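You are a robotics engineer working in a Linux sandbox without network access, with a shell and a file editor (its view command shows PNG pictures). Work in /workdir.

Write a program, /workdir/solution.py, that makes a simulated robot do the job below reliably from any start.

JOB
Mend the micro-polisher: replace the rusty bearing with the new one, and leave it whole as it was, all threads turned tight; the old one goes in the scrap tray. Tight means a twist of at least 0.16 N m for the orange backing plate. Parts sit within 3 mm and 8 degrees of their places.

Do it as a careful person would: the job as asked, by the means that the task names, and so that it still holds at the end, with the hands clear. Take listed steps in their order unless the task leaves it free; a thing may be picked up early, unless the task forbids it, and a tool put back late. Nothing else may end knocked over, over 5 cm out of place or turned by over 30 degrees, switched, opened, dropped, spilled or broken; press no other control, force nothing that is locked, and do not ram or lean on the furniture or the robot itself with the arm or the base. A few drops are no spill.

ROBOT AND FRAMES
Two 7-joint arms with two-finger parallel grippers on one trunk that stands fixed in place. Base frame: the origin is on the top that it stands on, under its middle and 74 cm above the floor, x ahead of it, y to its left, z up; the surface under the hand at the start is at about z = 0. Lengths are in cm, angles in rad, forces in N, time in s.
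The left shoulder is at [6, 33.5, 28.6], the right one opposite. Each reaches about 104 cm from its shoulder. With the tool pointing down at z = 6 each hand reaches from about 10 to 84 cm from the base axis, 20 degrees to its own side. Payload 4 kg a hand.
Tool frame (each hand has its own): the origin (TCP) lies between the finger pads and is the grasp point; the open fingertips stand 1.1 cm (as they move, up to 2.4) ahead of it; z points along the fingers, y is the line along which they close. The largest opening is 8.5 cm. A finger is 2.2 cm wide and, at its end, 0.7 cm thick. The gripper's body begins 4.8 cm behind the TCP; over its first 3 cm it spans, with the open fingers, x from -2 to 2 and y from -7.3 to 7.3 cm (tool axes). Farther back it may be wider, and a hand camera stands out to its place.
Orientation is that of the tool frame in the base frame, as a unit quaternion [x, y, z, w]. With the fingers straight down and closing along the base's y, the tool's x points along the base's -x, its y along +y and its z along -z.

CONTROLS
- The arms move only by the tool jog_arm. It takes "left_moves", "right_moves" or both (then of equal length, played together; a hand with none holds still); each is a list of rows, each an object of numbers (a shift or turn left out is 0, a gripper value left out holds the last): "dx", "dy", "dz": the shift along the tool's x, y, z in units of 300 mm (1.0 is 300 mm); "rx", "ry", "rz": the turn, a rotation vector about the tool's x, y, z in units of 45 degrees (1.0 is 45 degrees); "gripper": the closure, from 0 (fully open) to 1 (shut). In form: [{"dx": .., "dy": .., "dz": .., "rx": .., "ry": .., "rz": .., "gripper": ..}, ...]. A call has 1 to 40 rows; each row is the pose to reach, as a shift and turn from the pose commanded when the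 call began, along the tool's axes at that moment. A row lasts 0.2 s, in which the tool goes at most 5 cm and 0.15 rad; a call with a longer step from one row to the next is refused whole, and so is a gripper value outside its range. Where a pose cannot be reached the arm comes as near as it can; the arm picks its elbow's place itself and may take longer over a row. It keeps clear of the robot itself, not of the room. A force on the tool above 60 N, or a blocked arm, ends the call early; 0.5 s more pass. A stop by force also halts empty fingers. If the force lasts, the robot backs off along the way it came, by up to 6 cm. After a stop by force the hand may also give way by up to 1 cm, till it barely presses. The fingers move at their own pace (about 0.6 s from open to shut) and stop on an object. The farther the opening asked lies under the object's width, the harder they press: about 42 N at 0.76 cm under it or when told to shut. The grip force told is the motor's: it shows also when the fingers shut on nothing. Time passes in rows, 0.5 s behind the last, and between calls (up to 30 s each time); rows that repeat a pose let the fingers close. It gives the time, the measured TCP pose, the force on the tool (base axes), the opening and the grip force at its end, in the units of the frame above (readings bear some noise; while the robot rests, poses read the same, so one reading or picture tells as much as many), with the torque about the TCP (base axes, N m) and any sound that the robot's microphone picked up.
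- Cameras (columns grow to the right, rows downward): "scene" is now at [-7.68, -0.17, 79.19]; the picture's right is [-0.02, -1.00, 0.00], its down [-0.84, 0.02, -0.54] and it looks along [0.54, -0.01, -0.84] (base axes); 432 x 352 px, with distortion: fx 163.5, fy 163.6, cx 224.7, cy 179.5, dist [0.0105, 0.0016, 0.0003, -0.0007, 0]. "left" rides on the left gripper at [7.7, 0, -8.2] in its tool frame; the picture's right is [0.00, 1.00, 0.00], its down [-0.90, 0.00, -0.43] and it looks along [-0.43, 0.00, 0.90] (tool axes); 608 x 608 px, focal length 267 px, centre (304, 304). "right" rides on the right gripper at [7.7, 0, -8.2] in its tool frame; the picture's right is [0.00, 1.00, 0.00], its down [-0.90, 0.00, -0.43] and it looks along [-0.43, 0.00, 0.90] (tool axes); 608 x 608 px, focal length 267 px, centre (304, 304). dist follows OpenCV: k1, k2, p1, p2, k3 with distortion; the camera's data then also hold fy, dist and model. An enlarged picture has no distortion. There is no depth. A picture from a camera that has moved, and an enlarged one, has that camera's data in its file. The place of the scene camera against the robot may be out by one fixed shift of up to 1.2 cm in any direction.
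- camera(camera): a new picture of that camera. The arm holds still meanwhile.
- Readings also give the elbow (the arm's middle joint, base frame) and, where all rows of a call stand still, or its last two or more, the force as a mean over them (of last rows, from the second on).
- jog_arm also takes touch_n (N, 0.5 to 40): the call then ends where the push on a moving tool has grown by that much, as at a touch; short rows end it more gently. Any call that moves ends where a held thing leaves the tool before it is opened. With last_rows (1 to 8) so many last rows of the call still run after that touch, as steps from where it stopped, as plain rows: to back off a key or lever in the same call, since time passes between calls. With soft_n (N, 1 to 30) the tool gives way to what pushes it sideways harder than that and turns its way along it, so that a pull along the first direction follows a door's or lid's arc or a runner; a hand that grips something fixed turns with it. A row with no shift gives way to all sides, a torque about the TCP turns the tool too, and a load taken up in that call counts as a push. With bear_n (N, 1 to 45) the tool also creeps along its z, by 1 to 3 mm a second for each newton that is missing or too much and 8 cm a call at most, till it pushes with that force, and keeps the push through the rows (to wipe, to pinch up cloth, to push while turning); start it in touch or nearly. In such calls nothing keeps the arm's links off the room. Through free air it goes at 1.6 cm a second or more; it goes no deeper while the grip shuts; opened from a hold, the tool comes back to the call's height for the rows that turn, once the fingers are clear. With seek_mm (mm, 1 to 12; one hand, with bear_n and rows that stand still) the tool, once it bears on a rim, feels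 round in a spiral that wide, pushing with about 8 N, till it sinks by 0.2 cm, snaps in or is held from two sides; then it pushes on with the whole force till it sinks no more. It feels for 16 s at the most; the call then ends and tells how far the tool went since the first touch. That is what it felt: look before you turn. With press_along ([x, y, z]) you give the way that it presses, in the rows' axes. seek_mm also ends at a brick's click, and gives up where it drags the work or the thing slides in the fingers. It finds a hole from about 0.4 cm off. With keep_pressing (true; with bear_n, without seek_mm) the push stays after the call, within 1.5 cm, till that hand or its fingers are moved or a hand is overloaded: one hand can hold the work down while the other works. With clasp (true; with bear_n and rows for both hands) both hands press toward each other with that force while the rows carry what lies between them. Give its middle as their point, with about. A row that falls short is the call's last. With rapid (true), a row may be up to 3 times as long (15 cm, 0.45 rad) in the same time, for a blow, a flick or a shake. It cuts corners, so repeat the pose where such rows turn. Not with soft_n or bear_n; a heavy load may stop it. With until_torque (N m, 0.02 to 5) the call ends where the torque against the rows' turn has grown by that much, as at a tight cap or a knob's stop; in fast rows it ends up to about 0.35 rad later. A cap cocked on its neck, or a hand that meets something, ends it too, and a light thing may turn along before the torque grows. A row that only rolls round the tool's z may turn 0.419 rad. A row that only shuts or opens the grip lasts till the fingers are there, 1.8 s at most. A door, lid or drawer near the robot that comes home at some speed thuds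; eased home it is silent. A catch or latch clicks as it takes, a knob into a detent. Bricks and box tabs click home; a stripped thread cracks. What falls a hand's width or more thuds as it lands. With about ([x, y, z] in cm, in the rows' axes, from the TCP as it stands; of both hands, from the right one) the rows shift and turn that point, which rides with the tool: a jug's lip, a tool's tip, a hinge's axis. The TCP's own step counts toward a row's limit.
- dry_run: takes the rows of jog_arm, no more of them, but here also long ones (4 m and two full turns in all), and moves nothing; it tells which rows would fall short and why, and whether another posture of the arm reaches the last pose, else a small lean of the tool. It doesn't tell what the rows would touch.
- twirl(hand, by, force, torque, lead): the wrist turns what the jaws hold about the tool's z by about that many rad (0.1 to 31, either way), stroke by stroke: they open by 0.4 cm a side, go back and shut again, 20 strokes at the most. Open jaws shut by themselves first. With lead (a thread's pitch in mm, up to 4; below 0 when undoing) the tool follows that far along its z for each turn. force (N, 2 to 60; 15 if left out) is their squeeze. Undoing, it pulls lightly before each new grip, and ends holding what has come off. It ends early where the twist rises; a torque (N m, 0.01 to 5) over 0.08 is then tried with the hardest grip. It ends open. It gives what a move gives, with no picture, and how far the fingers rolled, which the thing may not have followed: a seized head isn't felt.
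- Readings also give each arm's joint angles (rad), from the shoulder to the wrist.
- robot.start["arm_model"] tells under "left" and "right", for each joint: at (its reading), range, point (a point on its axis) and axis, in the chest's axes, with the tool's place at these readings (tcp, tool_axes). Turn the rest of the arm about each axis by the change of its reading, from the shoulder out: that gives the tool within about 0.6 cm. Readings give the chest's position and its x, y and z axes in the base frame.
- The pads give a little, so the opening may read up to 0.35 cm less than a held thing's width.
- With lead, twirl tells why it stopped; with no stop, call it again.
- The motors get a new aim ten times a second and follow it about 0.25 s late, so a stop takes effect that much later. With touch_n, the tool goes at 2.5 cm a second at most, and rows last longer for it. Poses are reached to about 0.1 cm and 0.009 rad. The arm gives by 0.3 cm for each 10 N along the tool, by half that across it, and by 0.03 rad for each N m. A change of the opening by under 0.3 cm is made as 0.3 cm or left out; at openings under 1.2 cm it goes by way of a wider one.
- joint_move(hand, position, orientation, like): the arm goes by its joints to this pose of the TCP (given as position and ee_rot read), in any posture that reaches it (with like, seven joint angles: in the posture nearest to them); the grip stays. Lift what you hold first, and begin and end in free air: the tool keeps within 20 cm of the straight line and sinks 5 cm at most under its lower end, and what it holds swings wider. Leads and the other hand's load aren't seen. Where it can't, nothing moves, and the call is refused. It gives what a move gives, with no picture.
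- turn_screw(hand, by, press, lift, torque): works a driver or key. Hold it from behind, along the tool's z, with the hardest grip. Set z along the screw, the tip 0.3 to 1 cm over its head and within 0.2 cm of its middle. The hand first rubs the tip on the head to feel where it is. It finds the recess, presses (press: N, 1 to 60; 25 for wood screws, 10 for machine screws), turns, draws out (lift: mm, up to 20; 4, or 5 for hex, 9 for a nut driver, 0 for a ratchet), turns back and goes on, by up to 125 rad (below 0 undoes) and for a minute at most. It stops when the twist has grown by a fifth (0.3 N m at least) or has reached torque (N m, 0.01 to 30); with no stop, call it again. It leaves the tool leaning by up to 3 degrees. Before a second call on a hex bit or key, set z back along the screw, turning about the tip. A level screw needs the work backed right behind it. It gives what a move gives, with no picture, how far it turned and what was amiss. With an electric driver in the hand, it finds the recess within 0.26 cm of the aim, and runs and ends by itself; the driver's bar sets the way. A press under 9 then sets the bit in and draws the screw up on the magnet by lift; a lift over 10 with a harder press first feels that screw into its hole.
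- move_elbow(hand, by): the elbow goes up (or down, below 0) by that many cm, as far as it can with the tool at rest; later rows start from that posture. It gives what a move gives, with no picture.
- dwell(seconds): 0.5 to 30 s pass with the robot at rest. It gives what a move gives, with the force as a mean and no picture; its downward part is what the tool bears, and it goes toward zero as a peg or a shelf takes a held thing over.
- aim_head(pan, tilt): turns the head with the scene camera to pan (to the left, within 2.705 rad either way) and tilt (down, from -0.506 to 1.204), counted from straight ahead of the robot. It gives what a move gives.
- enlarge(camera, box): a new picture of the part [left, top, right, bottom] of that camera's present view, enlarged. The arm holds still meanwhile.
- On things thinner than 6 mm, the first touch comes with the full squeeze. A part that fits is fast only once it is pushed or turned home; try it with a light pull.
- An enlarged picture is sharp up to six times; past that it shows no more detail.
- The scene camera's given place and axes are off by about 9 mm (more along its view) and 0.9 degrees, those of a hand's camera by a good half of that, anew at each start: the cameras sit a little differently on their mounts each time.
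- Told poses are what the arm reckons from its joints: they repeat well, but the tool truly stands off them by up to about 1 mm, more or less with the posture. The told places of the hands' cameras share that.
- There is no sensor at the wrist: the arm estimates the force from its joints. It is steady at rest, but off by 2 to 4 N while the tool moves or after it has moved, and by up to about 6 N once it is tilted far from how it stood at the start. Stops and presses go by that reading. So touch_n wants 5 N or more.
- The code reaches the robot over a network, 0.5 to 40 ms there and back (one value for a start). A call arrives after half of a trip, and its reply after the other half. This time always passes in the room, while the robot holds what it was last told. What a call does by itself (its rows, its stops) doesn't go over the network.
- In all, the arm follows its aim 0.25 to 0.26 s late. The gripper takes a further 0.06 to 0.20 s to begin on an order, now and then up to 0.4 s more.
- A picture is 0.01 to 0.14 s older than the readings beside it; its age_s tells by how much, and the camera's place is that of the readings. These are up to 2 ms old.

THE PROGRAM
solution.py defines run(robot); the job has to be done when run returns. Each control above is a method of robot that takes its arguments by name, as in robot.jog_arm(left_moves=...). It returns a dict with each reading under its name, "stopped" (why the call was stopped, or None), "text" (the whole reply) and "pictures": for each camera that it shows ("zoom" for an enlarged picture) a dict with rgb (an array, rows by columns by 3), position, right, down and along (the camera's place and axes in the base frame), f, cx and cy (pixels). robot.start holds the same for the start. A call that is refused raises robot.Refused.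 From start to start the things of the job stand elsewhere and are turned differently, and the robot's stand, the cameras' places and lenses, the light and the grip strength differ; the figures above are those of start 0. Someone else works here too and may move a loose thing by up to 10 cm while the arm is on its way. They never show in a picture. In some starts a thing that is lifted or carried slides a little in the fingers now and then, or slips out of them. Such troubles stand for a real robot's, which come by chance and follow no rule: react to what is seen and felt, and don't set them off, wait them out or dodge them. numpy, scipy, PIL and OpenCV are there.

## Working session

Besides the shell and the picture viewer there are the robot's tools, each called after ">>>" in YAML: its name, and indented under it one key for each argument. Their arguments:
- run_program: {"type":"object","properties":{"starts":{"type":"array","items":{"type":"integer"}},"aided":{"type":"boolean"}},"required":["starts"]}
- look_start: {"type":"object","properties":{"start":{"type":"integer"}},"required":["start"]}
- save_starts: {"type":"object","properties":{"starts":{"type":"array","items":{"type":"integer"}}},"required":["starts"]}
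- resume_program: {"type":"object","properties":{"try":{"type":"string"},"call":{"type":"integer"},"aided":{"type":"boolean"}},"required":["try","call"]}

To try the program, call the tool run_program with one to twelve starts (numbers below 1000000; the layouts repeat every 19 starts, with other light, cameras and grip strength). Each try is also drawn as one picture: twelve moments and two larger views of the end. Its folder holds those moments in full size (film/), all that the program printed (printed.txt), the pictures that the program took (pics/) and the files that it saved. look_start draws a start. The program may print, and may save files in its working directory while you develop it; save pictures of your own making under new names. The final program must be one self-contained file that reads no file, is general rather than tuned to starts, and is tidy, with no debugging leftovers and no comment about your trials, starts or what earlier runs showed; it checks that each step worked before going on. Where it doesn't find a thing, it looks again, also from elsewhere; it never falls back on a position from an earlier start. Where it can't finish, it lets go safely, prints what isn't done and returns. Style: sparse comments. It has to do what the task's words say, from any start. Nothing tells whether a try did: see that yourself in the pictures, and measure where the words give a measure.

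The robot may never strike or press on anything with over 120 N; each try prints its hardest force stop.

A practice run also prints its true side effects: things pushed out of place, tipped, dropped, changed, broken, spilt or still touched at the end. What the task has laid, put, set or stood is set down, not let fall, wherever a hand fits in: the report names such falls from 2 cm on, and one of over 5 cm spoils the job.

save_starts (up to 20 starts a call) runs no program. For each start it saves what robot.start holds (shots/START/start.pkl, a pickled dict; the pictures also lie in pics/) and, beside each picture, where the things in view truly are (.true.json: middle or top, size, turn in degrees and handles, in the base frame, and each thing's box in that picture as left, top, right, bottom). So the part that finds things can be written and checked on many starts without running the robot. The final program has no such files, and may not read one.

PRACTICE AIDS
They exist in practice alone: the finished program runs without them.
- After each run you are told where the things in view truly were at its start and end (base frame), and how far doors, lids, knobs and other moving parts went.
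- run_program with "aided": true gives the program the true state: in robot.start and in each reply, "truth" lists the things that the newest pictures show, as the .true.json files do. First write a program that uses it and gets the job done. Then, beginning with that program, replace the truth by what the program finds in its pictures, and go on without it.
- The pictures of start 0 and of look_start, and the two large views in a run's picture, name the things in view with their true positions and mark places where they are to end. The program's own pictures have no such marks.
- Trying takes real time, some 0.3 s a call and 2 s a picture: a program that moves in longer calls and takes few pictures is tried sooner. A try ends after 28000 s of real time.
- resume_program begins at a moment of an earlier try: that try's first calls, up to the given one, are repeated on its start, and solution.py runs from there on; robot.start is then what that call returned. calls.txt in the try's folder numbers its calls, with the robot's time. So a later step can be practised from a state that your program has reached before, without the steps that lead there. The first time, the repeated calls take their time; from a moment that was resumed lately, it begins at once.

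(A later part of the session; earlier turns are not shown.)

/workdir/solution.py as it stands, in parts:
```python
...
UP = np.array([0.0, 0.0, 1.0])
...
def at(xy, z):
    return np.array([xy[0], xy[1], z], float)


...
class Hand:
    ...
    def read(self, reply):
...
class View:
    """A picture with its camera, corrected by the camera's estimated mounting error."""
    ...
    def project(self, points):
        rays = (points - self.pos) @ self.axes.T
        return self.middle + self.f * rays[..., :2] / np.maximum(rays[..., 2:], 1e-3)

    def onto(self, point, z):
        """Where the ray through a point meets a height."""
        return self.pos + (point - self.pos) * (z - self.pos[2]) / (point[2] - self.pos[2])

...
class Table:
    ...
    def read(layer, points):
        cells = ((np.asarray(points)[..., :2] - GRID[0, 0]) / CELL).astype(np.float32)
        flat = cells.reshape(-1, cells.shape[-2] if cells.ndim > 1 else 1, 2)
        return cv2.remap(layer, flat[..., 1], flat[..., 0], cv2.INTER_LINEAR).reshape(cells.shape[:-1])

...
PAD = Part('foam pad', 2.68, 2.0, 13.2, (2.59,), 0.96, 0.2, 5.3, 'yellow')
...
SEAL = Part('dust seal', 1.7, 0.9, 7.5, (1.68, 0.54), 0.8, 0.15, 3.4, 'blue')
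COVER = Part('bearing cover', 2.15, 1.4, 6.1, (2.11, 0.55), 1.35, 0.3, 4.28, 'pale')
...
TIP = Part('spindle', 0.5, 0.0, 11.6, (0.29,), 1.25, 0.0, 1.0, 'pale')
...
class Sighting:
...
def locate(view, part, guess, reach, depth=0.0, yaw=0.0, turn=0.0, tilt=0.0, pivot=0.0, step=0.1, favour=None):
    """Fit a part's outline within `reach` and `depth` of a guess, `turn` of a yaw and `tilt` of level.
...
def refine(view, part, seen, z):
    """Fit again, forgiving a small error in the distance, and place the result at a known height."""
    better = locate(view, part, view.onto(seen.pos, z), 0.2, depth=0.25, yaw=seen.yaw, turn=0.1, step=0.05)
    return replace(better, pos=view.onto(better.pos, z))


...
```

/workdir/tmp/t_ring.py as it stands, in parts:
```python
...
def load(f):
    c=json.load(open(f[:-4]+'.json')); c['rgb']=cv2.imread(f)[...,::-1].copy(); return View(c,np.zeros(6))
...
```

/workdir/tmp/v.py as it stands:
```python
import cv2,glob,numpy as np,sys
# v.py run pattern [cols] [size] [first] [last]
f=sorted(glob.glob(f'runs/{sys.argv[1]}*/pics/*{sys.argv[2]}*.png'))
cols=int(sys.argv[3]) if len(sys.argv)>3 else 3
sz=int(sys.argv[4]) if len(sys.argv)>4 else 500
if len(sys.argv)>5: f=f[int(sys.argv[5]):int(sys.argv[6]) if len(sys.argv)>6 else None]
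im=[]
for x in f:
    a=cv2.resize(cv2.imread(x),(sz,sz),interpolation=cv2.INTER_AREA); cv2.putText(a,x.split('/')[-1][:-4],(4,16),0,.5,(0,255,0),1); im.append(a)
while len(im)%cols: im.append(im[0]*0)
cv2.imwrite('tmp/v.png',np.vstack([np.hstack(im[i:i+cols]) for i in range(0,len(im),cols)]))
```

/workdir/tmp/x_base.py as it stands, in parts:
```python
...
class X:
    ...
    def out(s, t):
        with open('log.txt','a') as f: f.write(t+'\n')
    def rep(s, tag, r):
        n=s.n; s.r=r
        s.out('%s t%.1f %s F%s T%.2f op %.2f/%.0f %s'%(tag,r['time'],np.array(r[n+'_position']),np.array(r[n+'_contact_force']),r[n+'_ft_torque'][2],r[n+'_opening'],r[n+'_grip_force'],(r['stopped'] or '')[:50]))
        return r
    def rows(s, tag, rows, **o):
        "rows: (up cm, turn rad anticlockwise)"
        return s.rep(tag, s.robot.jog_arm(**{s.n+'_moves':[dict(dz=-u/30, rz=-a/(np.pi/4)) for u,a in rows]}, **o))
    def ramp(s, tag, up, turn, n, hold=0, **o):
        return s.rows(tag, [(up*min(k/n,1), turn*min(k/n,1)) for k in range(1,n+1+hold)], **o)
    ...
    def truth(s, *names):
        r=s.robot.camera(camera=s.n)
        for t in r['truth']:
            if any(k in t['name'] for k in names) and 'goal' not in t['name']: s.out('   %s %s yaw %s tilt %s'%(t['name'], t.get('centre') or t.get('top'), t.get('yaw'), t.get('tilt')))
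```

```bash
cd /workdir; grep -n "fit the dust seal" runs/029_start59/log.txt; awk '/=== fit the dust seal/,/=== fit the counterweight/' runs/029_start59/log.txt | cut -c1-230; for r in runs/02[6-9]*; do echo $r; awk '/=== fit the dust seal/,/=== fit the counterweight/' $r/log.txt | grep -E "rests at|sought|pressed to|offset" | cut -c1-150; done
```

```text
414:# === fit the dust seal
# === fit the dust seal
# take dust seal [ 61. -10.]
 361 r 617 grip 5.4 -> [38.83  0.23 15.12] h-0.66 j7 -1.45 el [ 21 -18  65] F[-0.2  0.8  0.2] T0.14 op 5.44/0  | z7.45 F-2
 362 r 618 n2 -> [38.84  0.17 20.06] h-0.66 j7 -1.45 el [ 20 -20  66] F[0.3 1.1 0. ] T0.12 op 5.44/0  | z7.45 F-2
# route 4.000 [4.  3.7 3.4 3.1]
 363 r 620 n7 -> [ 61.   -10.01  19.89] h-0.79 j7 -1.14 el [ 33 -21  59] F[0.1 0.9 0.1] T0.12 op 5.44/0  | z7.46 F-2
 364 r 621 n4 -> [60.98 -9.97  6.86] h-0.79 j7 -1.13 el [ 36 -20  55] F[-0.1  0.8  0.9] T0.10 op 5.44/0  | z7.46 F-2
 365 r 622 n1 -> [60.94 -9.99  6.85] h-0.79 j7 -1.13 el [ 36 -20  55] F[-0.2  0.6  0.4] T0.12 op 5.44/0  | z7.46 F-2
# sight 366 dust seal [60.89 -9.99  0.9 ] yaw 0.0 tilt 0.0 sc 0.71 
 367 r 625 n9 touch=9 -> [60.83 -9.98  2.57] h-0.79 j7 -1.13 el [ 37 -19  53] F[0.5 0.9 0.6] T0.27 op 5.44/0  | z7.46 F-2
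 368 r 625 n1 -> [ 60.81 -10.02   2.46] h-0.79 j7 -1.13 el [ 38 -19  53] F[0.5 1.  0.7] T0.00 op 5.44/0  | z7.46 F-2
 369 r 627 grip 0.0 -> [ 60.81 -10.02   2.46] h-0.79 j7 -1.13 el [ 38 -19  53] F[0.3 1.  0.8] T-0.01 op 3.36/43  | z7.46 F-2
 370 r 628 n5 -> [ 60.83 -10.02   5.47] h-0.79 j7 -1.13 el [ 37 -19  54] F[-0.3  1.2 -0.4] T-0.01 op 3.36/43  | z7.45 F-2
 371 r 630 n4 -> [ 60.84 -10.02  20.07] h-0.79 j7 -1.14 el [ 33 -21  59] F[ 0.4 -0.2 -0.6] T0.13 op 3.36/43  | z7.45 F-2
# route 4.000 [4.  3.7 3.4 3.1]
 372 r 631 n7 -> [37.58  1.14 20.1 ] h-0.67 j7 -1.48 el [ 19 -19  66] F[1.4 0.  0.5] T0.11 op 3.28/43  | z7.45 F-2
 373 r 632 n1 -> [37.62  1.15 20.07] h-0.67 j7 -1.48 el [ 19 -19  66] F[ 1.3 -0.1  0.4] T0.16 op 3.28/43  | z7.45 F-2
# mark spindle [38.75  0.24 11.6 ] yaw 0.0 tilt 0.0 sc 0.59
 375 r 633 n1 -> [37.63  1.14 20.07] h-0.67 j7 -1.48 el [ 19 -19  66] F[ 1.3 -0.1  0.4] T0.16 op 3.28/43  | z7.45 F-2
# held 376 dust seal [37.6   1.09 18.46] yaw -128.2 tilt -1.8 sc 0.51 
# offset [0.03 0.05 0.02] true None
 377 r 634 n2 -> [38.8   0.33 15.18] h-0.67 j7 -1.44 el [ 21 -18  65] F[ 0.1 -0.4 -0.8] T0.09 op 3.28/43  | z7.46 F-2
 378 r 635 n1 -> [38.81  0.34 15.32] h-0.67 j7 -1.45 el [ 21 -18  65] F[ 0.2 -0.1 -0.9] T-0.08 op 3.28/43  | z7.46 F-2
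 379 r 638 n20 touch=5 -> [38.78  0.33 13.34] h-0.67 j7 -1.44 el [ 22 -17  64] F[ 1.4  1.4 -0.8] T0.31 op 3.28/43 row 13 (right hand): TOUCH by as much as was  | z7.46 F-1
# rests at 10.853
 380 r 642 n15 bear_=42 -> [38.78  0.34  9.84] h-0.67 j7 -1.44 el [ 23 -16  63] F[-9.1 -9.3 41.5] T-0.12 op 3.28/43  | z7.46 F-2
# pressed to 7.353
 381 r 644 grip 5.0 -> [38.72  0.27  9.86] h-0.67 j7 -1.44 el [ 23 -16  63] F[0.3 0.6 0.9] T0.01 op 5.08/0  | z7.46 F-1
 382 r 645 n2 -> [38.75  0.23 12.98] h-0.67 j7 -1.44 el [ 22 -17  64] F[ 0.   1.1 -0.5] T0.18 op 5.08/0  | z7.46 F-1
 383 r 645 n1 -> [38.71  0.24 15.07] h-0.67 j7 -1.44 el [ 21 -18  65] F[-0.3  0.9  0.6] T-0.05 op 5.08/0  | z7.46 F-1
 384 r 646 n1 -> [38.72  0.24 15.07] h-0.67 j7 -1.44 el [ 21 -18  65] F[-0.1  1.3  0.9] T-0.02 op 5.08/0  | z7.46 F-1
# mark spindle [38.73  0.18 11.6 ] yaw 0.0 tilt 0.0 sc 0.55
# inspect 385 dust seal [38.76  0.22  8.72] yaw -128.2 tilt 0.0 sc 0.32 
# askew 385 dust seal [38.4   0.42  9.77] yaw -128.2 tilt -1.3 sc 0.17 
 386 r 649 n1 -> [38.78  0.17 17.69] h-0.67 j7 -1.44 el [ 20 -19  66] F[-0.9  1.4  0.1] T0.01 op 5.08/0  | z7.46 F-1
 387 r 650 n1 -> [38.78  0.15 17.62] h-0.67 j7 -1.44 el [ 20 -19  66] F[-1.   1.4 -0.1] T0.12 op 5.08/0  | z7.46 F-1
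# mark spindle [38.73  0.2  11.6 ] yaw 0.0 tilt 0.0 sc 0.67
# inspect 388 dust seal [38.72  0.19  8.77] yaw -128.2 tilt 0.0 sc 0.37 
 389 r 653 n2 -> [38.77  0.2  12.4 ] h-0.67 j7 -1.44 el [ 22 -17  64] F[-0.2  0.7  0.2] T0.04 op 5.08/0  | z7.46 F-1
 390 r 655 grip 1.5 -> [38.64  0.19 12.39] h-0.67 j7 -1.44 el [ 22 -17  64] F[ 0.1  0.5 -0.1] T0.16 op 1.47/0  | z7.46 F-1
 391 r 657 n9 touch=5 -> [38.68  0.22 11.22] h-0.67 j7 -1.44 el [ 23 -16  64] F[-1.1 -0.5  1.7] T0.20 op 1.45/0 row 9 (right hand): TOUCH by as much as was a | z7.46 F-2
# touches 8.760
 392 r 660 n12 bear_=42 -> [38.72  0.25 10.83] h-0.67 j7 -1.44 el [ 23 -16  63] F[-9.2 -8.5 42.3] T0.05 op 1.45/10  | z7.46 F-2
# pressed 8.370
 393 r 662 n5 -> [38.7   0.25 10.84] h-0.67 j7 -1.44 el [ 23 -16  63] F[-0.7  0.   0.9] T0.09 op 1.60/1 row 4 (right hand): the held thing left the t | z7.46 F-1
 394 r 663 grip 5.0 -> [38.7   0.25 10.84] h-0.67 j7 -1.44 el [ 23 -16  63] F[-0.3  0.1  0.4] T0.09 op 5.00/0  | z7.46 F-1
 395 r 664 n2 -> [38.66  0.16 15.09] h-0.67 j7 -1.44 el [ 21 -18  65] F[ 0.4  0.2 -1.4] T-0.03 op 5.00/0  | z7.46 F-1
 396 r 664 n1 -> [38.66  0.18 15.05] h-0.67 j7 -1.44 el [ 21 -18  65] F[ 0.4  0.1 -1.4] T-0.03 op 5.00/0  | z7.46 F-1
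# mark spindle [38.75  0.18 11.6 ] yaw 0.0 tilt 0.0 sc 0.53
# inspect 397 dust seal [38.79  0.23  8.42] yaw -128.2 tilt 0.0 sc 0.52 
# === fit the counterweight
runs/026_start24
# offset [0.14 0.15 0.14] true None
# rests at 11.233
# pressed to 7.353
runs/026_start29
# offset [ 0.09 -0.06  0.17] true None
# rests at 11.373
# sought {'bear_n': 24} [ 0.01  0.09 10.1 ]
# pressed to 7.313
runs/026_start33
# offset [-0.12 -0.12 -0.21] true None
# rests at 11.323
# sought {'bear_n': 24} [ 0.06 -0.04  9.64]
# pressed to 7.333
runs/026_start37
# offset [-0.    0.01  0.05] true None
# rests at 11.343
# sought {'bear_n': 24} [0.03 0.03 9.58]
# pressed to 7.333
runs/027_start40
runs/027_start44
runs/027_start47
# offset [0.14 0.16 0.25] true None
# rests at 11.141
# pressed to 7.091
runs/027_start51
# offset [-0.1   0.01  0.16] true None
# rests at 11.513
# sought {'bear_n': 24} [ 0.01 -0.11 10.58]
# pressed to 7.373
runs/028_start40
# offset [ 0.07 -0.    0.03] true None
# rests at 11.323
# sought {'bear_n': 24} [ 0.05  0.06 10.19]
# pressed to 7.343
runs/028_start42
# offset [0.03 0.   0.08] true None
# rests at 11.293
# pressed to 7.323
runs/028_start44
runs/028_start45
# offset [ 0.06 -0.04  0.07] true None
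# rests at 11.403
# sought {'bear_n': 24} [ 0.04  0.01 10.09]
# pressed to 7.303
runs/029_start46
# offset [-0.05 -0.04  0.05] true None
# rests at 11.383
# sought {'bear_n': 24} [ 0.07 -0.01  9.47]
# pressed to 7.363
runs/029_start50
# offset [ 0.06 -0.03  0.16] true None
# rests at 11.373
# sought {'bear_n': 24} [ 0.08 -0.05 10.28]
# pressed to 7.313
runs/029_start59
# offset [0.03 0.05 0.02] true None
# rests at 10.853
# pressed to 7.353
runs/029_start63
# offset [-0.03  0.02  0.22] true None
# rests at 11.203
# pressed to 7.173
```

```bash
cd /workdir; cat src/z_dev.py build.sh; cat tmp/x_base.py; ls tmp/*.py; cat src/b_survey.py
```

```text
import pickle, time as _time, traceback
DEV = dict(truth={}, t=0, n=0, calls=0)
np.set_printoptions(precision=2, suppress=True, linewidth=220)
def _out(s):
    with open('log.txt', 'a') as f: f.write(s + '\n')
def log(*a): _out('# ' + ' '.join(('%.3f' % x if isinstance(x, (float, np.floating)) else str(x)) for x in a).replace('np.float64', '').replace('array', ''))
Sighting.__repr__ = lambda s: '%s yaw %.1f tilt %.1f sc %.2f' % (s.pos, np.degrees(s.yaw), np.degrees(s.tilt), s.score)
def dev_read(h, r):
    if r is not DEV.get('r') and r is not h.robot.start: DEV['calls'] += 1
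    DEV['t'] = r.get('time', DEV['t']); DEV['r'] = r
    if r.get('pictures'):
        for t in r.get('truth') or []: DEV['truth'][t['name']] = dict(t, when=DEV['t'])
    for l in r.get('text', '').split('\n'):
        if any(w in l for w in ('sound', 'crack', 'thud', 'click', 'microphone')): log('TEXT', l)
def dev_jog(h, steps, o):
    _out('%4d %s %.0f %s %s-> %s h%.2f j7 %.2f el %s F%s T%.2f op %.2f/%.0f %s' % (DEV['calls'], h.name[0], DEV['t'], steps if isinstance(steps, str) else 'n%d' % len(steps), ''.join('%s=%s ' % (k[:5], v) for k, v in o.items() if k != 'press_along'), h.pos, h.heading, h.roll, np.round(DEV['r'][h.name + '_elbow']).astype(int), h.force.round(1), h.twist, h.opening, h.grip_force, (h.stopped or '').replace('stopped in row', 'row').replace('the force on the tool changed', 'TOUCH')[:45]) + other(h))
def other(h):
    j = DEV.get('job')
    if not j or not j.holding or h is j.holder: return ''
    r, n = DEV['r'], j.holder.name
    return ' | z%.2f F%.0f' % (r[n + '_position'][2], r[n + '_contact_force'][2])
def true(name):
    for k, t in DEV['truth'].items():
        if name in k and 'goal' not in k and t['when'] >= DEV['t'] - 0.5: return np.array(t.get('centre') or t.get('top')), t.get('yaw'), t.get('tilt')
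def dev_seen(tag, view, part, seen):
    t = true(part.name); d = ''
    if t:
        c = t[0] + [0, 0, part.height / 2] - (at(0.53 * unit(np.radians(t[1])), 0) if part.winged else 0)
        d = 'err %s true yaw %s tilt %s' % (seen.pos - c, t[1], t[2])
    log(tag, DEV['calls'], part.name, seen, d)
    DEV['n'] += 1
    pickle.dump(dict(tag=tag, t=DEV['t'], picture={k: v for k, v in view.picture.items() if k != 'rgb'}, call=DEV['calls'], pos=view.pos, axes=view.axes, part=part.name, seen=(seen.pos, seen.yaw, seen.tilt, seen.score), true=t, wood=DEV.get('job') and DEV['job'].worker.wood), open('seen.pkl', 'ab'))
def dev_truth(job, name):
    pass
_run = run
def run(robot):
    _init = Job.__init__
    def init(self, r): _init(self, r); DEV['job'] = self
    Job.__init__ = init
    try: _run(robot)
    except Exception:
        log(traceback.format_exc()); raise
#!/bin/bash
cd /workdir
if [ "$1" = final ]; then cat src/a_core.py src/b_survey.py src/c_parts.py src/d_job.py | grep -v '#DEV' > solution.py
else cat src/a_core.py src/b_survey.py src/c_parts.py src/d_job.py src/z_dev.py $2 > solution.py; fi
python -m py_compile solution.py && wc -l solution.py
import numpy as np
np.set_printoptions(precision=2, suppress=True)
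class X:
    def __init__(s, robot, n): s.robot, s.n = robot, n
    def out(s, t):
        with open('log.txt','a') as f: f.write(t+'\n')
    def rep(s, tag, r):
        n=s.n; s.r=r
        s.out('%s t%.1f %s F%s T%.2f op %.2f/%.0f %s'%(tag,r['time'],np.array(r[n+'_position']),np.array(r[n+'_contact_force']),r[n+'_ft_torque'][2],r[n+'_opening'],r[n+'_grip_force'],(r['stopped'] or '')[:50]))
        return r
    def rows(s, tag, rows, **o):
        "rows: (up cm, turn rad anticlockwise)"
        return s.rep(tag, s.robot.jog_arm(**{s.n+'_moves':[dict(dz=-u/30, rz=-a/(np.pi/4)) for u,a in rows]}, **o))
    def ramp(s, tag, up, turn, n, hold=0, **o):
        return s.rows(tag, [(up*min(k/n,1), turn*min(k/n,1)) for k in range(1,n+1+hold)], **o)
    def grip(s, op):
        row={'gripper':1-op/8.5}
        return s.rep('grip %.1f'%op, s.robot.jog_arm(**{s.n+'_moves':[row,row]}))
    def truth(s, *names):
        r=s.robot.camera(camera=s.n)
        for t in r['truth']:
            if any(k in t['name'] for k in names) and 'goal' not in t['name']: s.out('   %s %s yaw %s tilt %s'%(t['name'], t.get('centre') or t.get('top'), t.get('yaw'), t.get('tilt')))
tmp/col.py
tmp/e1.py
tmp/e10.py
tmp/e11.py
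tmp/e2.py
tmp/e3.py
tmp/e4.py
tmp/e5.py
tmp/e6.py
tmp/e7.py
tmp/e8.py
tmp/e9.py
tmp/ed.py
tmp/final_v8.py
tmp/mock.py
tmp/mont.py
tmp/ov.py
tmp/reach.py
tmp/s1.py
tmp/s1sol.py
tmp/seen.py
tmp/show.py
tmp/sol_v4.py
tmp/t_askew.py
tmp/t_cal.py
tmp/t_fp.py
tmp/t_insp.py
tmp/t_pad.py
tmp/t_plan.py
tmp/t_ref.py
tmp/t_ring.py
tmp/t_route.py
tmp/t_span.py
tmp/t_survey.py
tmp/t_tip.py
tmp/t_wide.py
tmp/truth.py
tmp/v.py
tmp/x_base.py
tmp/x_end.py
tmp/x_reach.py
CELL = 0.5
TALLEST = 27.0
GRID = np.stack(np.meshgrid(np.arange(-10, 96, CELL), np.arange(-62, 62, CELL), indexing='ij'), -1)
WOOD = np.array([200.0, 165.0, 115.0])
HUES = {'wood': (36, 22, 0.24), 'purple': (305, 42, 0.1), 'red': (357, 16, 0.33), 'teal': (182, 28, 0.2),
        'yellow': (58, 12, 0.4), 'blue': (226, 25, 0.2), 'rust': (14, 14, 0.3)}


def wood_colour(view):
    pixels = view.rgb[::4, ::4].reshape(-1, 3).astype(float)
    red, green, blue = pixels.T
    warm = (green > 1.12 * blue) & (red > 0.95 * green) & (red < 1.5 * green) & (red > 50)
    return np.median(pixels[warm], axis=0) if warm.sum() > 200 else WOOD


def colour_masks(view, wood):
    """Masks by colour name, with the colours balanced on how this camera shows the wooden top."""
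    balanced = cv2.GaussianBlur(view.rgb * (WOOD / wood / 255).astype(np.float32), (0, 0), 0.8)
    hue, saturation, value = cv2.split(cv2.cvtColor(balanced, cv2.COLOR_RGB2HSV))
    masks = {name: (abs((hue - middle + 180) % 360 - 180) < width) & (saturation > least) & (value > 0.25)
             for name, (middle, width, least) in HUES.items()}
    masks['wood'] = cv2.morphologyEx(np.uint8(masks['wood'] & (value > 0.45)), cv2.MORPH_OPEN, np.ones((11, 11)))
    masks['dark'] = (saturation < 0.35) & (value < 0.55)
    masks['pale'] = (saturation < 0.24) & (value > 0.45)
    masks['brass'] = (masks['wood'] == 0) & (value > 0.7) | (saturation > 0.55) & (abs(hue - 45) < 15)
    return {name: mask.astype(np.float32) for name, mask in masks.items()}


def overview_masks(view):
    """The colour masks of a whole picture; 'seen' is the part of it that the fingers leave free."""
    rows, columns = np.indices(view.rgb.shape[:2]) / len(view.rgb)
    seen = np.float32((rows < 0.58) | ((abs(columns - 0.5) < 0.16) & (rows < 0.82)))
    return dict({name: mask * seen for name, mask in colour_masks(view, wood_colour(view)).items()}, seen=seen)


def patch(u0, u1, v0, v1):
    """Points that fill a rectangle and its mirror image across the u axis."""
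    u, v = np.meshgrid(np.arange(u0, u1 + 0.01, 0.4), np.arange(v0, v1 + 0.01, 0.4))
    return np.r_[np.c_[u.ravel(), v.ravel()], np.c_[u.ravel(), -v.ravel()]]


def annulus(inner, outer):
    points = patch(-outer, outer, 0.2, outer)
    radii = np.linalg.norm(points, axis=1)
    return points[(radii >= inner) & (radii <= outer)]


# Templates: (colour, height, points round the thing's own origin, weight).
BODY = [('purple', 4.0, patch(-12.8, -4.0, 0.2, 2.6), 0.3), ('purple', 4.0, patch(-23.0, -19.4, 0.2, 2.6), 0.2),
        ('purple', 4.0, patch(-18.4, -14.0, 0.2, 2.6), -0.2), ('purple', 4.0, patch(-23.0, -4.0, 3.4, 4.6), -0.3),
        ('wood', 0.0, patch(-22.0, -6.0, 5.0, 6.2), 0.3), ('yellow', 15.2, annulus(0, 2.6), 0.2)]
SCRAP_TRAY = [('red', 1.2, annulus(0, 5.6), 1.0), ('red', 1.2, annulus(7.0, 9.0), -0.6)]
PARTS_TRAY = [('teal', 0.8, annulus(2.4, 4.8), 1.0), ('teal', 1.5, annulus(0, 1.2), -0.2),
              ('teal', 0.8, annulus(6.4, 8.4), -0.8)]


class Table:
    """What the hand cameras' overviews show, laid onto a grid over the top."""

    def __init__(self, views):
        self.views = [(view, overview_masks(view)) for view in views]
        self.layers = {}

    def map_room(self, spindle, yaw):
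        """Per cell, the distance to anything but bare wood (room) and to anything that may be tall (headroom)."""
        along, across = (GRID - spindle) @ unit(yaw), (GRID - spindle) @ unit(yaw + np.pi / 2)
        polisher = (abs(along + 9.8) < 15.0) & (abs(across) < 4.5)
        bare = polisher | (self.count('wood', 0.0) > 1.5) | (self.share('wood', 0.0) > 0.6)
        trays = (self.share('red', 1.2) > 0.4) | (self.share('teal', 1.0) > 0.4)
        trays = cv2.dilate(np.uint8(trays), np.ones((5, 5))) > 0
        free = [cv2.morphologyEx(np.uint8(cells), cv2.MORPH_CLOSE, np.ones((4, 4)))
                for cells in (bare & ~trays, bare | trays)]
        self.room, self.headroom = (CELL * cv2.distanceTransform(cells, cv2.DIST_L2, 5) for cells in free)

    def gap(self, spheres):
        """The least gap between spheres (x, y, z, radius) and whatever may stand tall."""
        heights = spheres[:, 2]
        return (np.maximum(self.read(self.headroom, spheres) + 0.2 * heights, heights - TALLEST) - spheres[:, 3]).min()

    def count(self, colour, z):
        if (colour, z) not in self.layers:
            points = np.dstack([GRID, np.full(GRID.shape[:2], z)])
            self.layers[colour, z] = sum(view.sample(masks[colour], points) for view, masks in self.views)
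        return self.layers[colour, z]

    def share(self, colour, z):
        return self.count(colour, z) / np.maximum(self.count('seen', z), 1)

    @staticmethod
    def read(layer, points):
        cells = ((np.asarray(points)[..., :2] - GRID[0, 0]) / CELL).astype(np.float32)
        flat = cells.reshape(-1, cells.shape[-2] if cells.ndim > 1 else 1, 2)
        return cv2.remap(layer, flat[..., 1], flat[..., 0], cv2.INTER_LINEAR).reshape(cells.shape[:-1])

    def match(self, template, places, yaw):
        turn = np.array([unit(yaw), unit(yaw + np.pi / 2)])
        return sum(weight * self.read(self.share(colour, z), places[:, None] + points @ turn).mean(1)
                   for colour, z, points, weight in template)

    def find(self, template, turns=False):
        """The best match of a template: place, yaw and score."""
        colour, z, points, _ = template[0]
        seeds = GRID[::2, ::2][self.share(colour, z)[::2, ::2] > 0.4]
        if not len(seeds):
            return None, 0.0, 0.0
        middle = points.mean(0)[0]
        yaws, centres, step = np.arange(0, 2 * np.pi, 0.12) if turns else [0.0], seeds, 0.25
        if not turns:
            centres = np.r_[seeds, seeds + [2.0, 0.0]]
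        for spread in (0.025, 0.008, None):
            scores = np.array([self.match(template, centres - middle * unit(yaw), yaw) for yaw in yaws])
            best = np.unravel_index(scores.argmax(), scores.shape)
            yaw, centre = yaws[best[0]], centres[best[1]]
            if spread:
                yaws = yaw + spread * np.arange(-4, 5) if turns else [0.0]
                centres = centre + step * np.array(list(product(range(-4, 5), repeat=2)))
                step /= 2.5
        return centre - middle * unit(yaw), wrap(yaw), scores.max()
```

```bash
cd /workdir; for r in runs/02[6-9]*; do echo $r; grep -E "^# (=== fit|rests at|sought|pressed to)" $r/log.txt | sed 's/# === fit the /\n  /; s/# //' | tr '\n' ' ' | sed 's/   /\n   /g' | cut -c1-200; echo; done
```

```text
runs/026_start24

   new bearing rests at 10.337 pressed to 5.207
    bearing cover rests at 6.077 pressed to 6.047
    dust seal rests at 11.233 pressed to 7.353
    counterweight rests at 8.360 pressed to 8.360
    spacer rests at 10.136 pressed to 9.496
    backing plate rests at 11.078
    foam pad rests at 13.487 pressed to 13.157 

runs/026_start29

   new bearing rests at 11.160 pressed to 4.990
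    bearing cover rests at 6.047 pressed to 6.047
    dust seal rests at 11.373 sought {'bear_n': 24} [ 0.01  0.09 10.1 ] pressed to 7.313
    counterweight rests at 8.380 pressed to 8.370
    spacer rests at 9.506 pressed to 9.496
    backing plate rests at 11.088
    foam pad rests at 13.307 pressed to 13.217 

runs/026_start33

   new bearing rests at 10.357 pressed to 5.387
    bearing cover rests at 6.057 pressed to 5.987
    dust seal rests at 11.323 sought {'bear_n': 24} [ 0.06 -0.04  9.64] pressed to 7.333
    counterweight rests at 8.420 pressed to 8.410
    spacer rests at 9.506 pressed to 9.506
    backing plate rests at 11.048
    foam pad rests at 13.447 pressed to 13.197 rests at 13.457 pressed to 12.957 rests at 13.447 pressed to 13.207 

runs/026_start37

   new bearing rests at 10.367 pressed to 5.377
    bearing cover rests at 6.027 pressed to 6.017
    dust seal rests at 11.343 sought {'bear_n': 24} [0.03 0.03 9.58] pressed to 7.333
    counterweight rests at 8.390 pressed to 8.390
    spacer rests at 9.566 pressed to 9.556
    backing plate rests at 11.128
    foam pad rests at 13.427 pressed to 13.127 

runs/027_start40

runs/027_start44

runs/027_start47

   new bearing rests at 10.567 pressed to 5.417
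    bearing cover rests at 5.977 pressed to 5.957
    dust seal rests at 11.141 pressed to 7.091
    counterweight rests at 8.430 pressed to 8.430
    spacer rests at 9.456 pressed to 9.446
    backing plate rests at 11.068
    foam pad rests at 13.487 pressed to 13.187 

runs/027_start51

   new bearing rests at 10.357 pressed to 5.407
    bearing cover rests at 6.057 pressed to 6.057
    dust seal rests at 11.513 sought {'bear_n': 24} [ 0.01 -0.11 10.58] pressed to 7.373
    counterweight rests at 8.350 pressed to 8.340
    spacer rests at 11.496 sought {'bear_n': 24} [-0.12 -0.15  9.55] pressed to 9.546
    backing plate rests at 11.048
    foam pad rests at 13.507 pressed to 13.487 

runs/028_start40

   new bearing rests at 10.377 pressed to 5.387
    bearing cover rests at 5.997 pressed to 5.987
    dust seal rests at 11.323 sought {'bear_n': 24} [ 0.05  0.06 10.19] pressed to 7.343
    counterweight rests at 10.330 pressed to 8.420
    spacer rests at 10.256 pressed to 9.526 

runs/028_start42

   new bearing rests at 10.347 pressed to 5.167
    bearing cover rests at 6.017 pressed to 6.007
    dust seal rests at 11.293 pressed to 7.323
    counterweight rests at 8.370 pressed to 8.340
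    spacer rests at 9.486 pressed to 9.486
    backing plate rests at 11.028
    foam pad rests at 13.617 pressed to 13.177 

runs/028_start44

   new bearing rests at 10.377 pressed to 5.367
    bearing cover 

runs/028_start45

   new bearing rests at 10.377 pressed to 5.347
    bearing cover rests at 6.107 pressed to 6.057
    dust seal rests at 11.403 sought {'bear_n': 24} [ 0.04  0.01 10.09] pressed to 7.303
    counterweight rests at 8.430 pressed to 8.430
    spacer rests at 9.506 pressed to 9.496
    backing plate rests at 11.068
    foam pad rests at 13.477 pressed to 13.207 

runs/029_start46

   new bearing rests at 10.357 pressed to 5.187
    bearing cover rests at 6.057 pressed to 6.017
    dust seal rests at 11.383 sought {'bear_n': 24} [ 0.07 -0.01  9.47] pressed to 7.363
    counterweight rests at 8.380 pressed to 8.380
    spacer rests at 10.206 pressed to 9.416
    backing plate rests at 11.078
    foam pad rests at 13.337 pressed to 13.277 

runs/029_start50

   new bearing rests at 10.317 pressed to 5.157
    bearing cover rests at 6.127 pressed to 6.107
    dust seal rests at 11.373 sought {'bear_n': 24} [ 0.08 -0.05 10.28] pressed to 7.313
    counterweight rests at 8.420 pressed to 8.410
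    spacer rests at 9.476 pressed to 9.466
    backing plate rests at 11.088
    foam pad rests at 13.277 pressed to 13.147 

runs/029_start59

   new bearing rests at 10.397 pressed to 5.357
    bearing cover rests at 6.157 pressed to 6.047
    dust seal rests at 10.853 pressed to 7.353
    counterweight rests at 8.330 pressed to 8.320
    spacer rests at 9.456 pressed to 9.446
    backing plate rests at 11.118
    foam pad rests at 13.407 pressed to 13.157 

runs/029_start63

   new bearing rests at 10.407 pressed to 5.347
    bearing cover rests at 9.547 pressed to 5.937
    dust seal rests at 11.203 pressed to 7.173
    counterweight rests at 10.770 pressed to 8.360
    spacer rests at 9.496 pressed to 9.486
    backing plate rests at 10.998
    foam pad rests at 13.347 pressed to 13.097 
```

```bash
cd /workdir; cat > tmp/x_seal1.py <<'E'
def run(robot):
    x = X(robot, 'right')
    x.out('start keys %s' % list(robot.start.keys()))
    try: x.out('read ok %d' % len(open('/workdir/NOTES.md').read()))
    except Exception as e: x.out('read failed %r' % e)
    x.rep('start', robot.start)
    x.out('left %s F %s rot %s' % (robot.start['left_position'], robot.start['left_contact_force'], robot.start['right_ee_rot']))
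    x.rows('slide', [(-5.6 * k / 28, 0) for k in range(1, 21)], touch_n=5)
    x.out(x.r['text'])
    x.rows('bear', [(0, 0)] * 15, bear_n=42)
    x.out(x.r['text'])
    x.truth('seal', 'cover', 'polisher')
    robot.enlarge(camera='right', box=[204, 300, 404, 500])
    x.ramp('up', 1.5, 0, 5, 2)
    x.truth('seal', 'cover', 'polisher')
    robot.enlarge(camera='right', box=[204, 300, 404, 500])
    x.ramp('up', 1.5, 0, 5, 2)
    x.truth('seal', 'cover', 'polisher')
    robot.enlarge(camera='right', box=[204, 300, 404, 500])
E
cat tmp/x_base.py tmp/x_seal1.py > solution.py; python -m py_compile solution.py
```

```text
(no output)
```

>>> save_starts:
  starts: [53]

```text
shots/53: start.pkl, pics/000_scene.true.json, pics/000_right.true.json, pics/000_left.true.json
```

>>> resume_program:
  try: "030_start53"
  call: 387
  aided: true

```text
start 53: the program ran to its end; ended at 643 s after 10 calls; force stops 0; side effects: spot polisher is still touched; spot seal is still touched; picture: runs/032_start53/film.png
truly, at the start (base frame, cm): micro-polisher middle [36.2, 1.4, 5.8], turned -42.0 degrees; new bearing middle [61.4, -6.4, 1.1], turned 29.0 degrees; bearing cover middle [43.5, -5.2, 6.8], turned -42.0 degrees; blue dust seal middle [43.5, -5.2, 8.0], turned -42.0 degrees; brass counterweight middle [43.8, -5.5, 9.0], turned -42.0 degrees; white spacer middle [43.5, -5.2, 10.0], turned -42.0 degrees; orange backing plate middle [43.5, -5.2, 11.9], turned -42.0 degrees; yellow foam pad middle [43.5, -5.2, 14.2], turned -42.0 degrees; scrap tray top [65.1, 10.3, 0.4], turned -7.0 degrees; polisher leaflet middle [48.4, 30.4, 13.3], turned 4.0 degrees; scrap tray middle [65.1, 10.3, 1.2], turned -7.0 degrees; teal parts tray middle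 [61.4, -6.4, 0.6], turned 29.0 degrees; garage door section middle [51.1, 57.6, 42.7], turned to -0.0 degrees (shut 0.0, open 95.0)
truly, at the end (base frame, cm): micro-polisher middle [36.2, 1.1, 5.8], turned -42.0 degrees; new bearing middle [43.5, -5.5, 6.3], turned 17.0 degrees; bearing cover middle [43.5, -5.6, 6.8], turned -39.0 degrees; blue dust seal middle [43.7, -5.4, 12.2], turned -49.0 degrees; brass counterweight middle [54.1, -20.8, 0.6], turned -42.0 degrees; white spacer middle [35.0, -17.0, 0.5], turned -42.0 degrees; orange backing plate middle [49.0, 5.0, 1.3], turned -40.0 degrees; yellow foam pad middle [44.0, -17.0, 1.0], turned -42.0 degrees; rusty bearing middle [27.9, -14.0, 0.7], turned -43.0 degrees; scrap tray top [65.1, 10.3, 0.4], turned -7.0 degrees; teal parts tray middle [61.4, -6.4, 0.6], turned 29.0 degrees; scrap tray middle [65.1, 10.3, 1.2], turned -7.0 degrees; polisher leaflet middle [48.4, 30.4, 13.3], turned 4.0 degrees
truly, parts that move: garage door section turns from 0 (shut) to 95 (open) degrees: -0 at the start, -0 to -0 on the way, -0 at the end
```

```bash
cd /workdir; cat runs/032_start53/log.txt | cut -c1-400; ls runs/032_start53/pics; python tmp/v.py 032 zoom 3 500
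```

```text
start keys ['stopped', 'text', 'time', 'left_position', 'left_ee_rot', 'left_contact_force', 'left_ft_torque', 'left_opening', 'left_grip_force', 'left_joint angles', 'left_elbow', 'right_position', 'right_ee_rot', 'right_contact_force', 'right_ft_torque', 'right_opening', 'right_grip_force', 'right_joint angles', 'right_elbow', "right joints allow a turn about the tool's z of", 'chest position', 
read ok 3758
start t632.9 [43.94 -5.36 15.26] F[-0.1 -2.  -0.9] T-0.10 op 3.28/46 
left [37.35, 0.32, 7.57] F [-0.5, 0.2, 0.5] rot [0.961, 0.277, -0.002, 0.0]
slide t635.5 [43.9  -5.41 13.61] F[-0.7 -1.9 -0.4] T-0.11 op 3.28/44 stopped in row 11 (right hand): the force on the t
time: 635.5
left_position: [37.35, 0.31, 7.56]
left_ee_rot: [0.335, 0.897, -0.115, 0.266]
left_contact_force: [-0.4, 0.1, 0.1]
left_ft_torque: [-0.09, -0.09, 0.07]
left_opening: 2.28
left_grip_force: 0.7
left_joint angles: [1.372, 0.661, 0.754, 2.414, 0.757, -0.559, 2.187]
left_elbow: [11.9, 7.5, 61.5]
right_position: [43.9, -5.41, 13.61]
right_ee_rot: [0.961, 0.277, -0.002, 0.0]
right_contact_force: [-0.7, -1.9, -0.4]
right_ft_torque: [0.22, -0.04, -0.11]
right_opening: 3.28
right_grip_force: 44.1
right_joint angles: [0.492, 0.576, -0.201, 1.676, 0.136, 0.908, -0.185]
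right_elbow: [26.4, -22.69, 63.9]
right joints allow a turn about the tool's z of: [3.491, -4.014]
chest position: [0.0, -0.01, 28.56]
chest axes: [[1.0, 0.0, 0.0], [0.0, 1.0, 0.0], [0.0, 0.0, 1.0]]
head pan, tilt: [-0.059, 0.986]
stopped in row 11 (right hand): the force on the tool changed by as much as was asked; the commanded pose now lies on the row's line, as far along as the tool got
bear t639.0 [44.17 -5.16 11.38] F[-6.  -6.5 38.1] T-0.10 op 3.24/44 
time: 639.0
left_position: [37.35, 0.31, 7.57]
left_ee_rot: [0.335, 0.897, -0.115, 0.266]
left_contact_force: [-0.1, 0.2, -0.3]
left_mean force: [-0.22, 0.13, -0.36]
left_ft_torque: [-0.09, -0.09, 0.07]
left_opening: 2.28
left_grip_force: 0.1
left_joint angles: [1.374, 0.661, 0.754, 2.414, 0.757, -0.559, 2.187]
left_elbow: [11.9, 7.4, 61.49]
right_position: [44.17, -5.16, 11.38]
right_ee_rot: [0.961, 0.277, 0.006, -0.002]
right_contact_force: [-6.0, -6.5, 38.1]
right_mean force: [-5.66, -5.51, 30.82]
right_ft_torque: [0.12, 0.36, -0.1]
right_opening: 3.24
right_grip_force: 44.2
right_joint angles: [0.501, 0.607, -0.192, 1.707, 0.148, 0.829, -0.195]
right_elbow: [27.21, -22.01, 63.21]
right joints allow a turn about the tool's z of: [3.665, -4.014]
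chest position: [-0.01, -0.01, 28.56]
chest axes: [[1.0, 0.0, 0.0006], [0.0, 1.0, -0.0001], [-0.0006, 0.0001, 1.0]]
head pan, tilt: [-0.059, 0.986]
   micro-polisher [36.3, 1.1, 5.8] yaw -42.0 tilt 0
   bearing cover [43.6, -5.4, 6.8] yaw -44.0 tilt 0
   blue dust seal [43.8, -5.3, 11.3] yaw -48.0 tilt 53
   polisher leaflet [48.4, 30.4, 13.3] yaw 4.0 tilt 0
up t640.9 [44.17 -5.17 11.38] F[ 2.  -1.2 10.5] T-0.08 op 3.24/45 
   micro-polisher [36.3, 1.1, 5.8] yaw -42.0 tilt 0
   bearing cover [43.6, -5.5, 6.8] yaw -39.0 tilt 0
   blue dust seal [43.8, -5.3, 11.3] yaw -49.0 tilt 53
   polisher leaflet [48.4, 30.4, 13.3] yaw 4.0 tilt 0
up t642.9 [44.06 -5.26 12.21] F[ 1.5  0.3 -2.2] T0.07 op 3.24/45 
   micro-polisher [36.2, 1.1, 5.8] yaw -42.0 tilt 1
   bearing cover [43.5, -5.6, 6.8] yaw -39.0 tilt 1
   blue dust seal [43.7, -5.4, 12.2] yaw -49.0 tilt 54
   polisher leaflet [48.4, 30.4, 13.3] yaw 4.0 tilt 0
438_right.json
438_right.png
439_zoom.json
439_zoom.png
441_right.json
441_right.png
442_zoom.json
442_zoom.png
444_right.json
444_right.png
445_zoom.json
445_zoom.png
```

View /workdir/tmp/v.png

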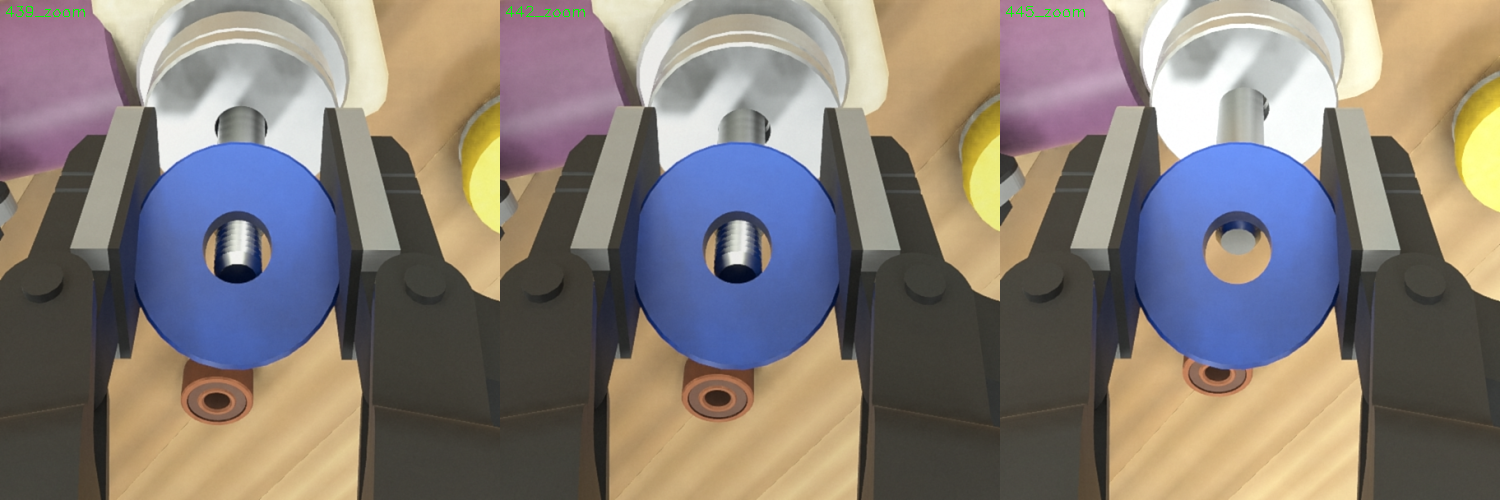

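```bash
cd /workdir
cat > tmp/x_seal2.py <<'E'
def run(robot):
    x = X(robot, 'right')
    x.rep('start', robot.start)
    x.truth('seal', 'cover', 'polisher', 'new')
    robot.enlarge(camera='right', box=[204, 300, 404, 500])
    robot.camera(camera='scene')
    robot.enlarge(camera='left', box=[104, 104, 504, 504])
E
cat tmp/x_base.py tmp/x_seal2.py > solution.py
cat > tmp/lib.py <<'E'
import json, pickle, glob
import numpy as np
from PIL import Image
src = ''.join(open('/workdir/src/%s.py' % n).read() for n in ('a_core', 'b_survey', 'c_parts', 'd_job'))
exec('\n'.join(l for l in src.split('\n') if '#DEV' not in l))
np.set_printoptions(precision=2, suppress=True, linewidth=200)
Sighting.__repr__ = lambda s: '%s yaw %.1f tilt %.1f sc %.2f' % (s.pos, np.degrees(s.yaw), np.degrees(s.tilt), s.score)
def pic(run, name):
    d = json.load(open(f'/workdir/runs/{run}/pics/{name}.json'))
    d['rgb'] = np.array(Image.open(f'/workdir/runs/{run}/pics/{name}.png').convert('RGB'))
    return d
def calibrate(run, names, spindle):
    seen = []
    centre = at(spindle, PAD.top)
    for n in names:
        view = View(pic(run, n), np.zeros(6))
        seen.append((view, locate(view, PAD, centre, 2.0, depth=0.8).pos))
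    def misfit(unknown):
        rows, pad = [], at(unknown[6:], PAD.top)
        for view, pos in seen:
            corrected, distance = View(view.picture, unknown[:6]), np.linalg.norm(pos - view.pos)
            rows += [*(corrected.project(pad) - view.project(pos)) * distance / view.f / 0.04,
                     (np.linalg.norm(pad - corrected.pos) / distance - 1) / 0.006]
        return np.r_[rows, unknown[:3] / 0.4, unknown[3:6] / 0.008]
    fit = least_squares(misfit, np.r_[np.zeros(6), spindle], x_scale=[1, 1, 1, 0.03, 0.03, 0.03, 1, 1])
    return fit.x, fit.fun
E
cat > tmp/t53.py <<'E'
exec(open('/workdir/tmp/lib.py').read())
R = '030_start53'
x, f = calibrate(R, ['%03d_zoom' % k for k in (51, 54, 58, 61, 65)], np.array([43.5, -5.2]))
print(x, f); np.save('tmp/cal53.npy', x)
err = x[:6]
for n in ('389', '404', '415', '431', '441'):
    v = View(pic(R, n + '_zoom'), err)
    print(n, refine(v, TIP, locate(v, TIP, at([43.6, -5.5], 11.6), 0.5, step=0.05), 11.6))
start = pickle.load(open('shots/53/start.pkl', 'rb'))
class Rb: pass
Rb.start = start
h = Hand(Rb, 'right')
for n, part in (('406', COVER), ('433', SEAL)):
    p = pic(R, n + '_zoom'); v = View(p, err); v0 = View(p, np.zeros(6))
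    rot = Rot.align_vectors(v0.axes, h.mount[1])[0]
    pos = v0.pos - rot.apply(h.mount[0])
    top = pos - part.reach * UP + part.height * UP
    seen = locate(v, part, top, 0.8, depth=0.8, turn=0.2, tilt=0.25)
    print(n, 'hand', pos, 'top', top, seen, 'onto', v.onto(seen.pos, top[2]), 'offset', pos - v.onto(seen.pos, top[2]))
    for tilt in (0.0, 0.5):
        print('   ', tilt, locate(v, part, top, 0.8, depth=0.8, turn=0.2, tilt=tilt))
v = View(pic(R, '422_zoom'), err)
s = locate(v, SEAL, at([39, -25], 0.9), 2.2); print(s, refine(v, SEAL, s, 0.9))
E
python tmp/t53.py
```

```text
[ 0.2  -0.18  0.04 -0.    0.    0.   43.51 -5.24] [-0.02 -0.24 -0.17 -0.13 -0.1  -0.27 -0.2   0.38  0.56  0.07 -0.19 -0.32  0.28  0.17 -0.17  0.49 -0.45  0.09 -0.21  0.14  0.11]
389 [43.59 -5.56 11.6 ] yaw 0.0 tilt 0.0 sc 0.78
404 [43.58 -5.56 11.6 ] yaw 0.0 tilt 0.0 sc 0.67
415 [43.61 -5.52 11.6 ] yaw 0.0 tilt 0.0 sc 0.67
431 [43.6  -5.55 11.6 ] yaw 0.0 tilt 0.0 sc 0.72
441 [44.08 -5.15 11.6 ] yaw 0.0 tilt 0.0 sc 0.31
406 hand [42.32 -6.43 19.99] top [42.32 -6.43 18.87] [42.22 -6.45 18.81] yaw 0.0 tilt -0.8 sc 0.63 onto [42.27 -6.42 18.87] offset [ 0.05 -0.01  1.12]
    0.0 [42.19 -6.47 18.76] yaw 0.0 tilt 0.0 sc 0.62
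    0.5 [42.22 -6.45 18.81] yaw 0.0 tilt -0.8 sc 0.63
433 hand [42.28 -6.35 19.96] top [42.28 -6.35 18.38] [42.18 -6.37 18.66] yaw 0.0 tilt -1.8 sc 0.54 onto [41.97 -6.49 18.38] offset [0.31 0.15 1.59]
    0.0 [42.02 -6.46 18.45] yaw 0.0 tilt 0.0 sc 0.50
    0.5 [42.18 -6.37 18.66] yaw 0.0 tilt -1.8 sc 0.54
[ 39.03 -25.11   0.9 ] yaw 0.0 tilt 0.0 sc 0.70 [ 39.03 -25.11   0.9 ] yaw 0.0 tilt 0.0 sc 0.70
```

>>> resume_program:
  try: "030_start53"
  call: 387
  aided: true

```text
start 53: the program ran to its end; ended at 633 s after 4 calls; force stops 0; side effects: spot polisher is still touched; spot seal is still touched; picture: runs/033_start53/film.png
truly, at the start (base frame, cm): micro-polisher middle [36.2, 1.4, 5.8], turned -42.0 degrees; new bearing middle [61.4, -6.4, 1.1], turned 29.0 degrees; bearing cover middle [43.5, -5.2, 6.8], turned -42.0 degrees; blue dust seal middle [43.5, -5.2, 8.0], turned -42.0 degrees; brass counterweight middle [43.8, -5.5, 9.0], turned -42.0 degrees; white spacer middle [43.5, -5.2, 10.0], turned -42.0 degrees; orange backing plate middle [43.5, -5.2, 11.9], turned -42.0 degrees; yellow foam pad middle [43.5, -5.2, 14.2], turned -42.0 degrees; scrap tray top [65.1, 10.3, 0.4], turned -7.0 degrees; polisher leaflet middle [48.4, 30.4, 13.3], turned 4.0 degrees; scrap tray middle [65.1, 10.3, 1.2], turned -7.0 degrees; teal parts tray middle [61.4, -6.4, 0.6], turned 29.0 degrees; garage door section middle [51.1, 57.6, 42.7], turned to -0.0 degrees (shut 0.0, open 95.0)
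truly, at the end (base frame, cm): micro-polisher middle [36.3, 1.1, 5.8], turned -42.0 degrees; bearing cover middle [43.6, -5.5, 6.8], turned -44.0 degrees; blue dust seal middle [43.8, -5.3, 13.6], turned -42.0 degrees; brass counterweight middle [54.1, -20.8, 0.6], turned -42.0 degrees; white spacer middle [35.0, -17.0, 0.5], turned -42.0 degrees; orange backing plate middle [49.0, 5.0, 1.3], turned -40.0 degrees; yellow foam pad middle [44.0, -17.0, 1.0], turned -42.0 degrees; rusty bearing middle [27.9, -14.0, 0.7], turned -43.0 degrees; scrap tray top [65.1, 10.3, 0.4], turned -7.0 degrees; teal parts tray middle [61.4, -6.4, 0.6], turned 29.0 degrees; scrap tray middle [65.1, 10.3, 1.2], turned -7.0 degrees; polisher leaflet middle [48.4, 30.4, 13.3], turned 4.0 degrees
truly, parts that move: garage door section turns from 0 (shut) to 95 (open) degrees: -0 at the start, -0 to -0 on the way, -0 at the end
```

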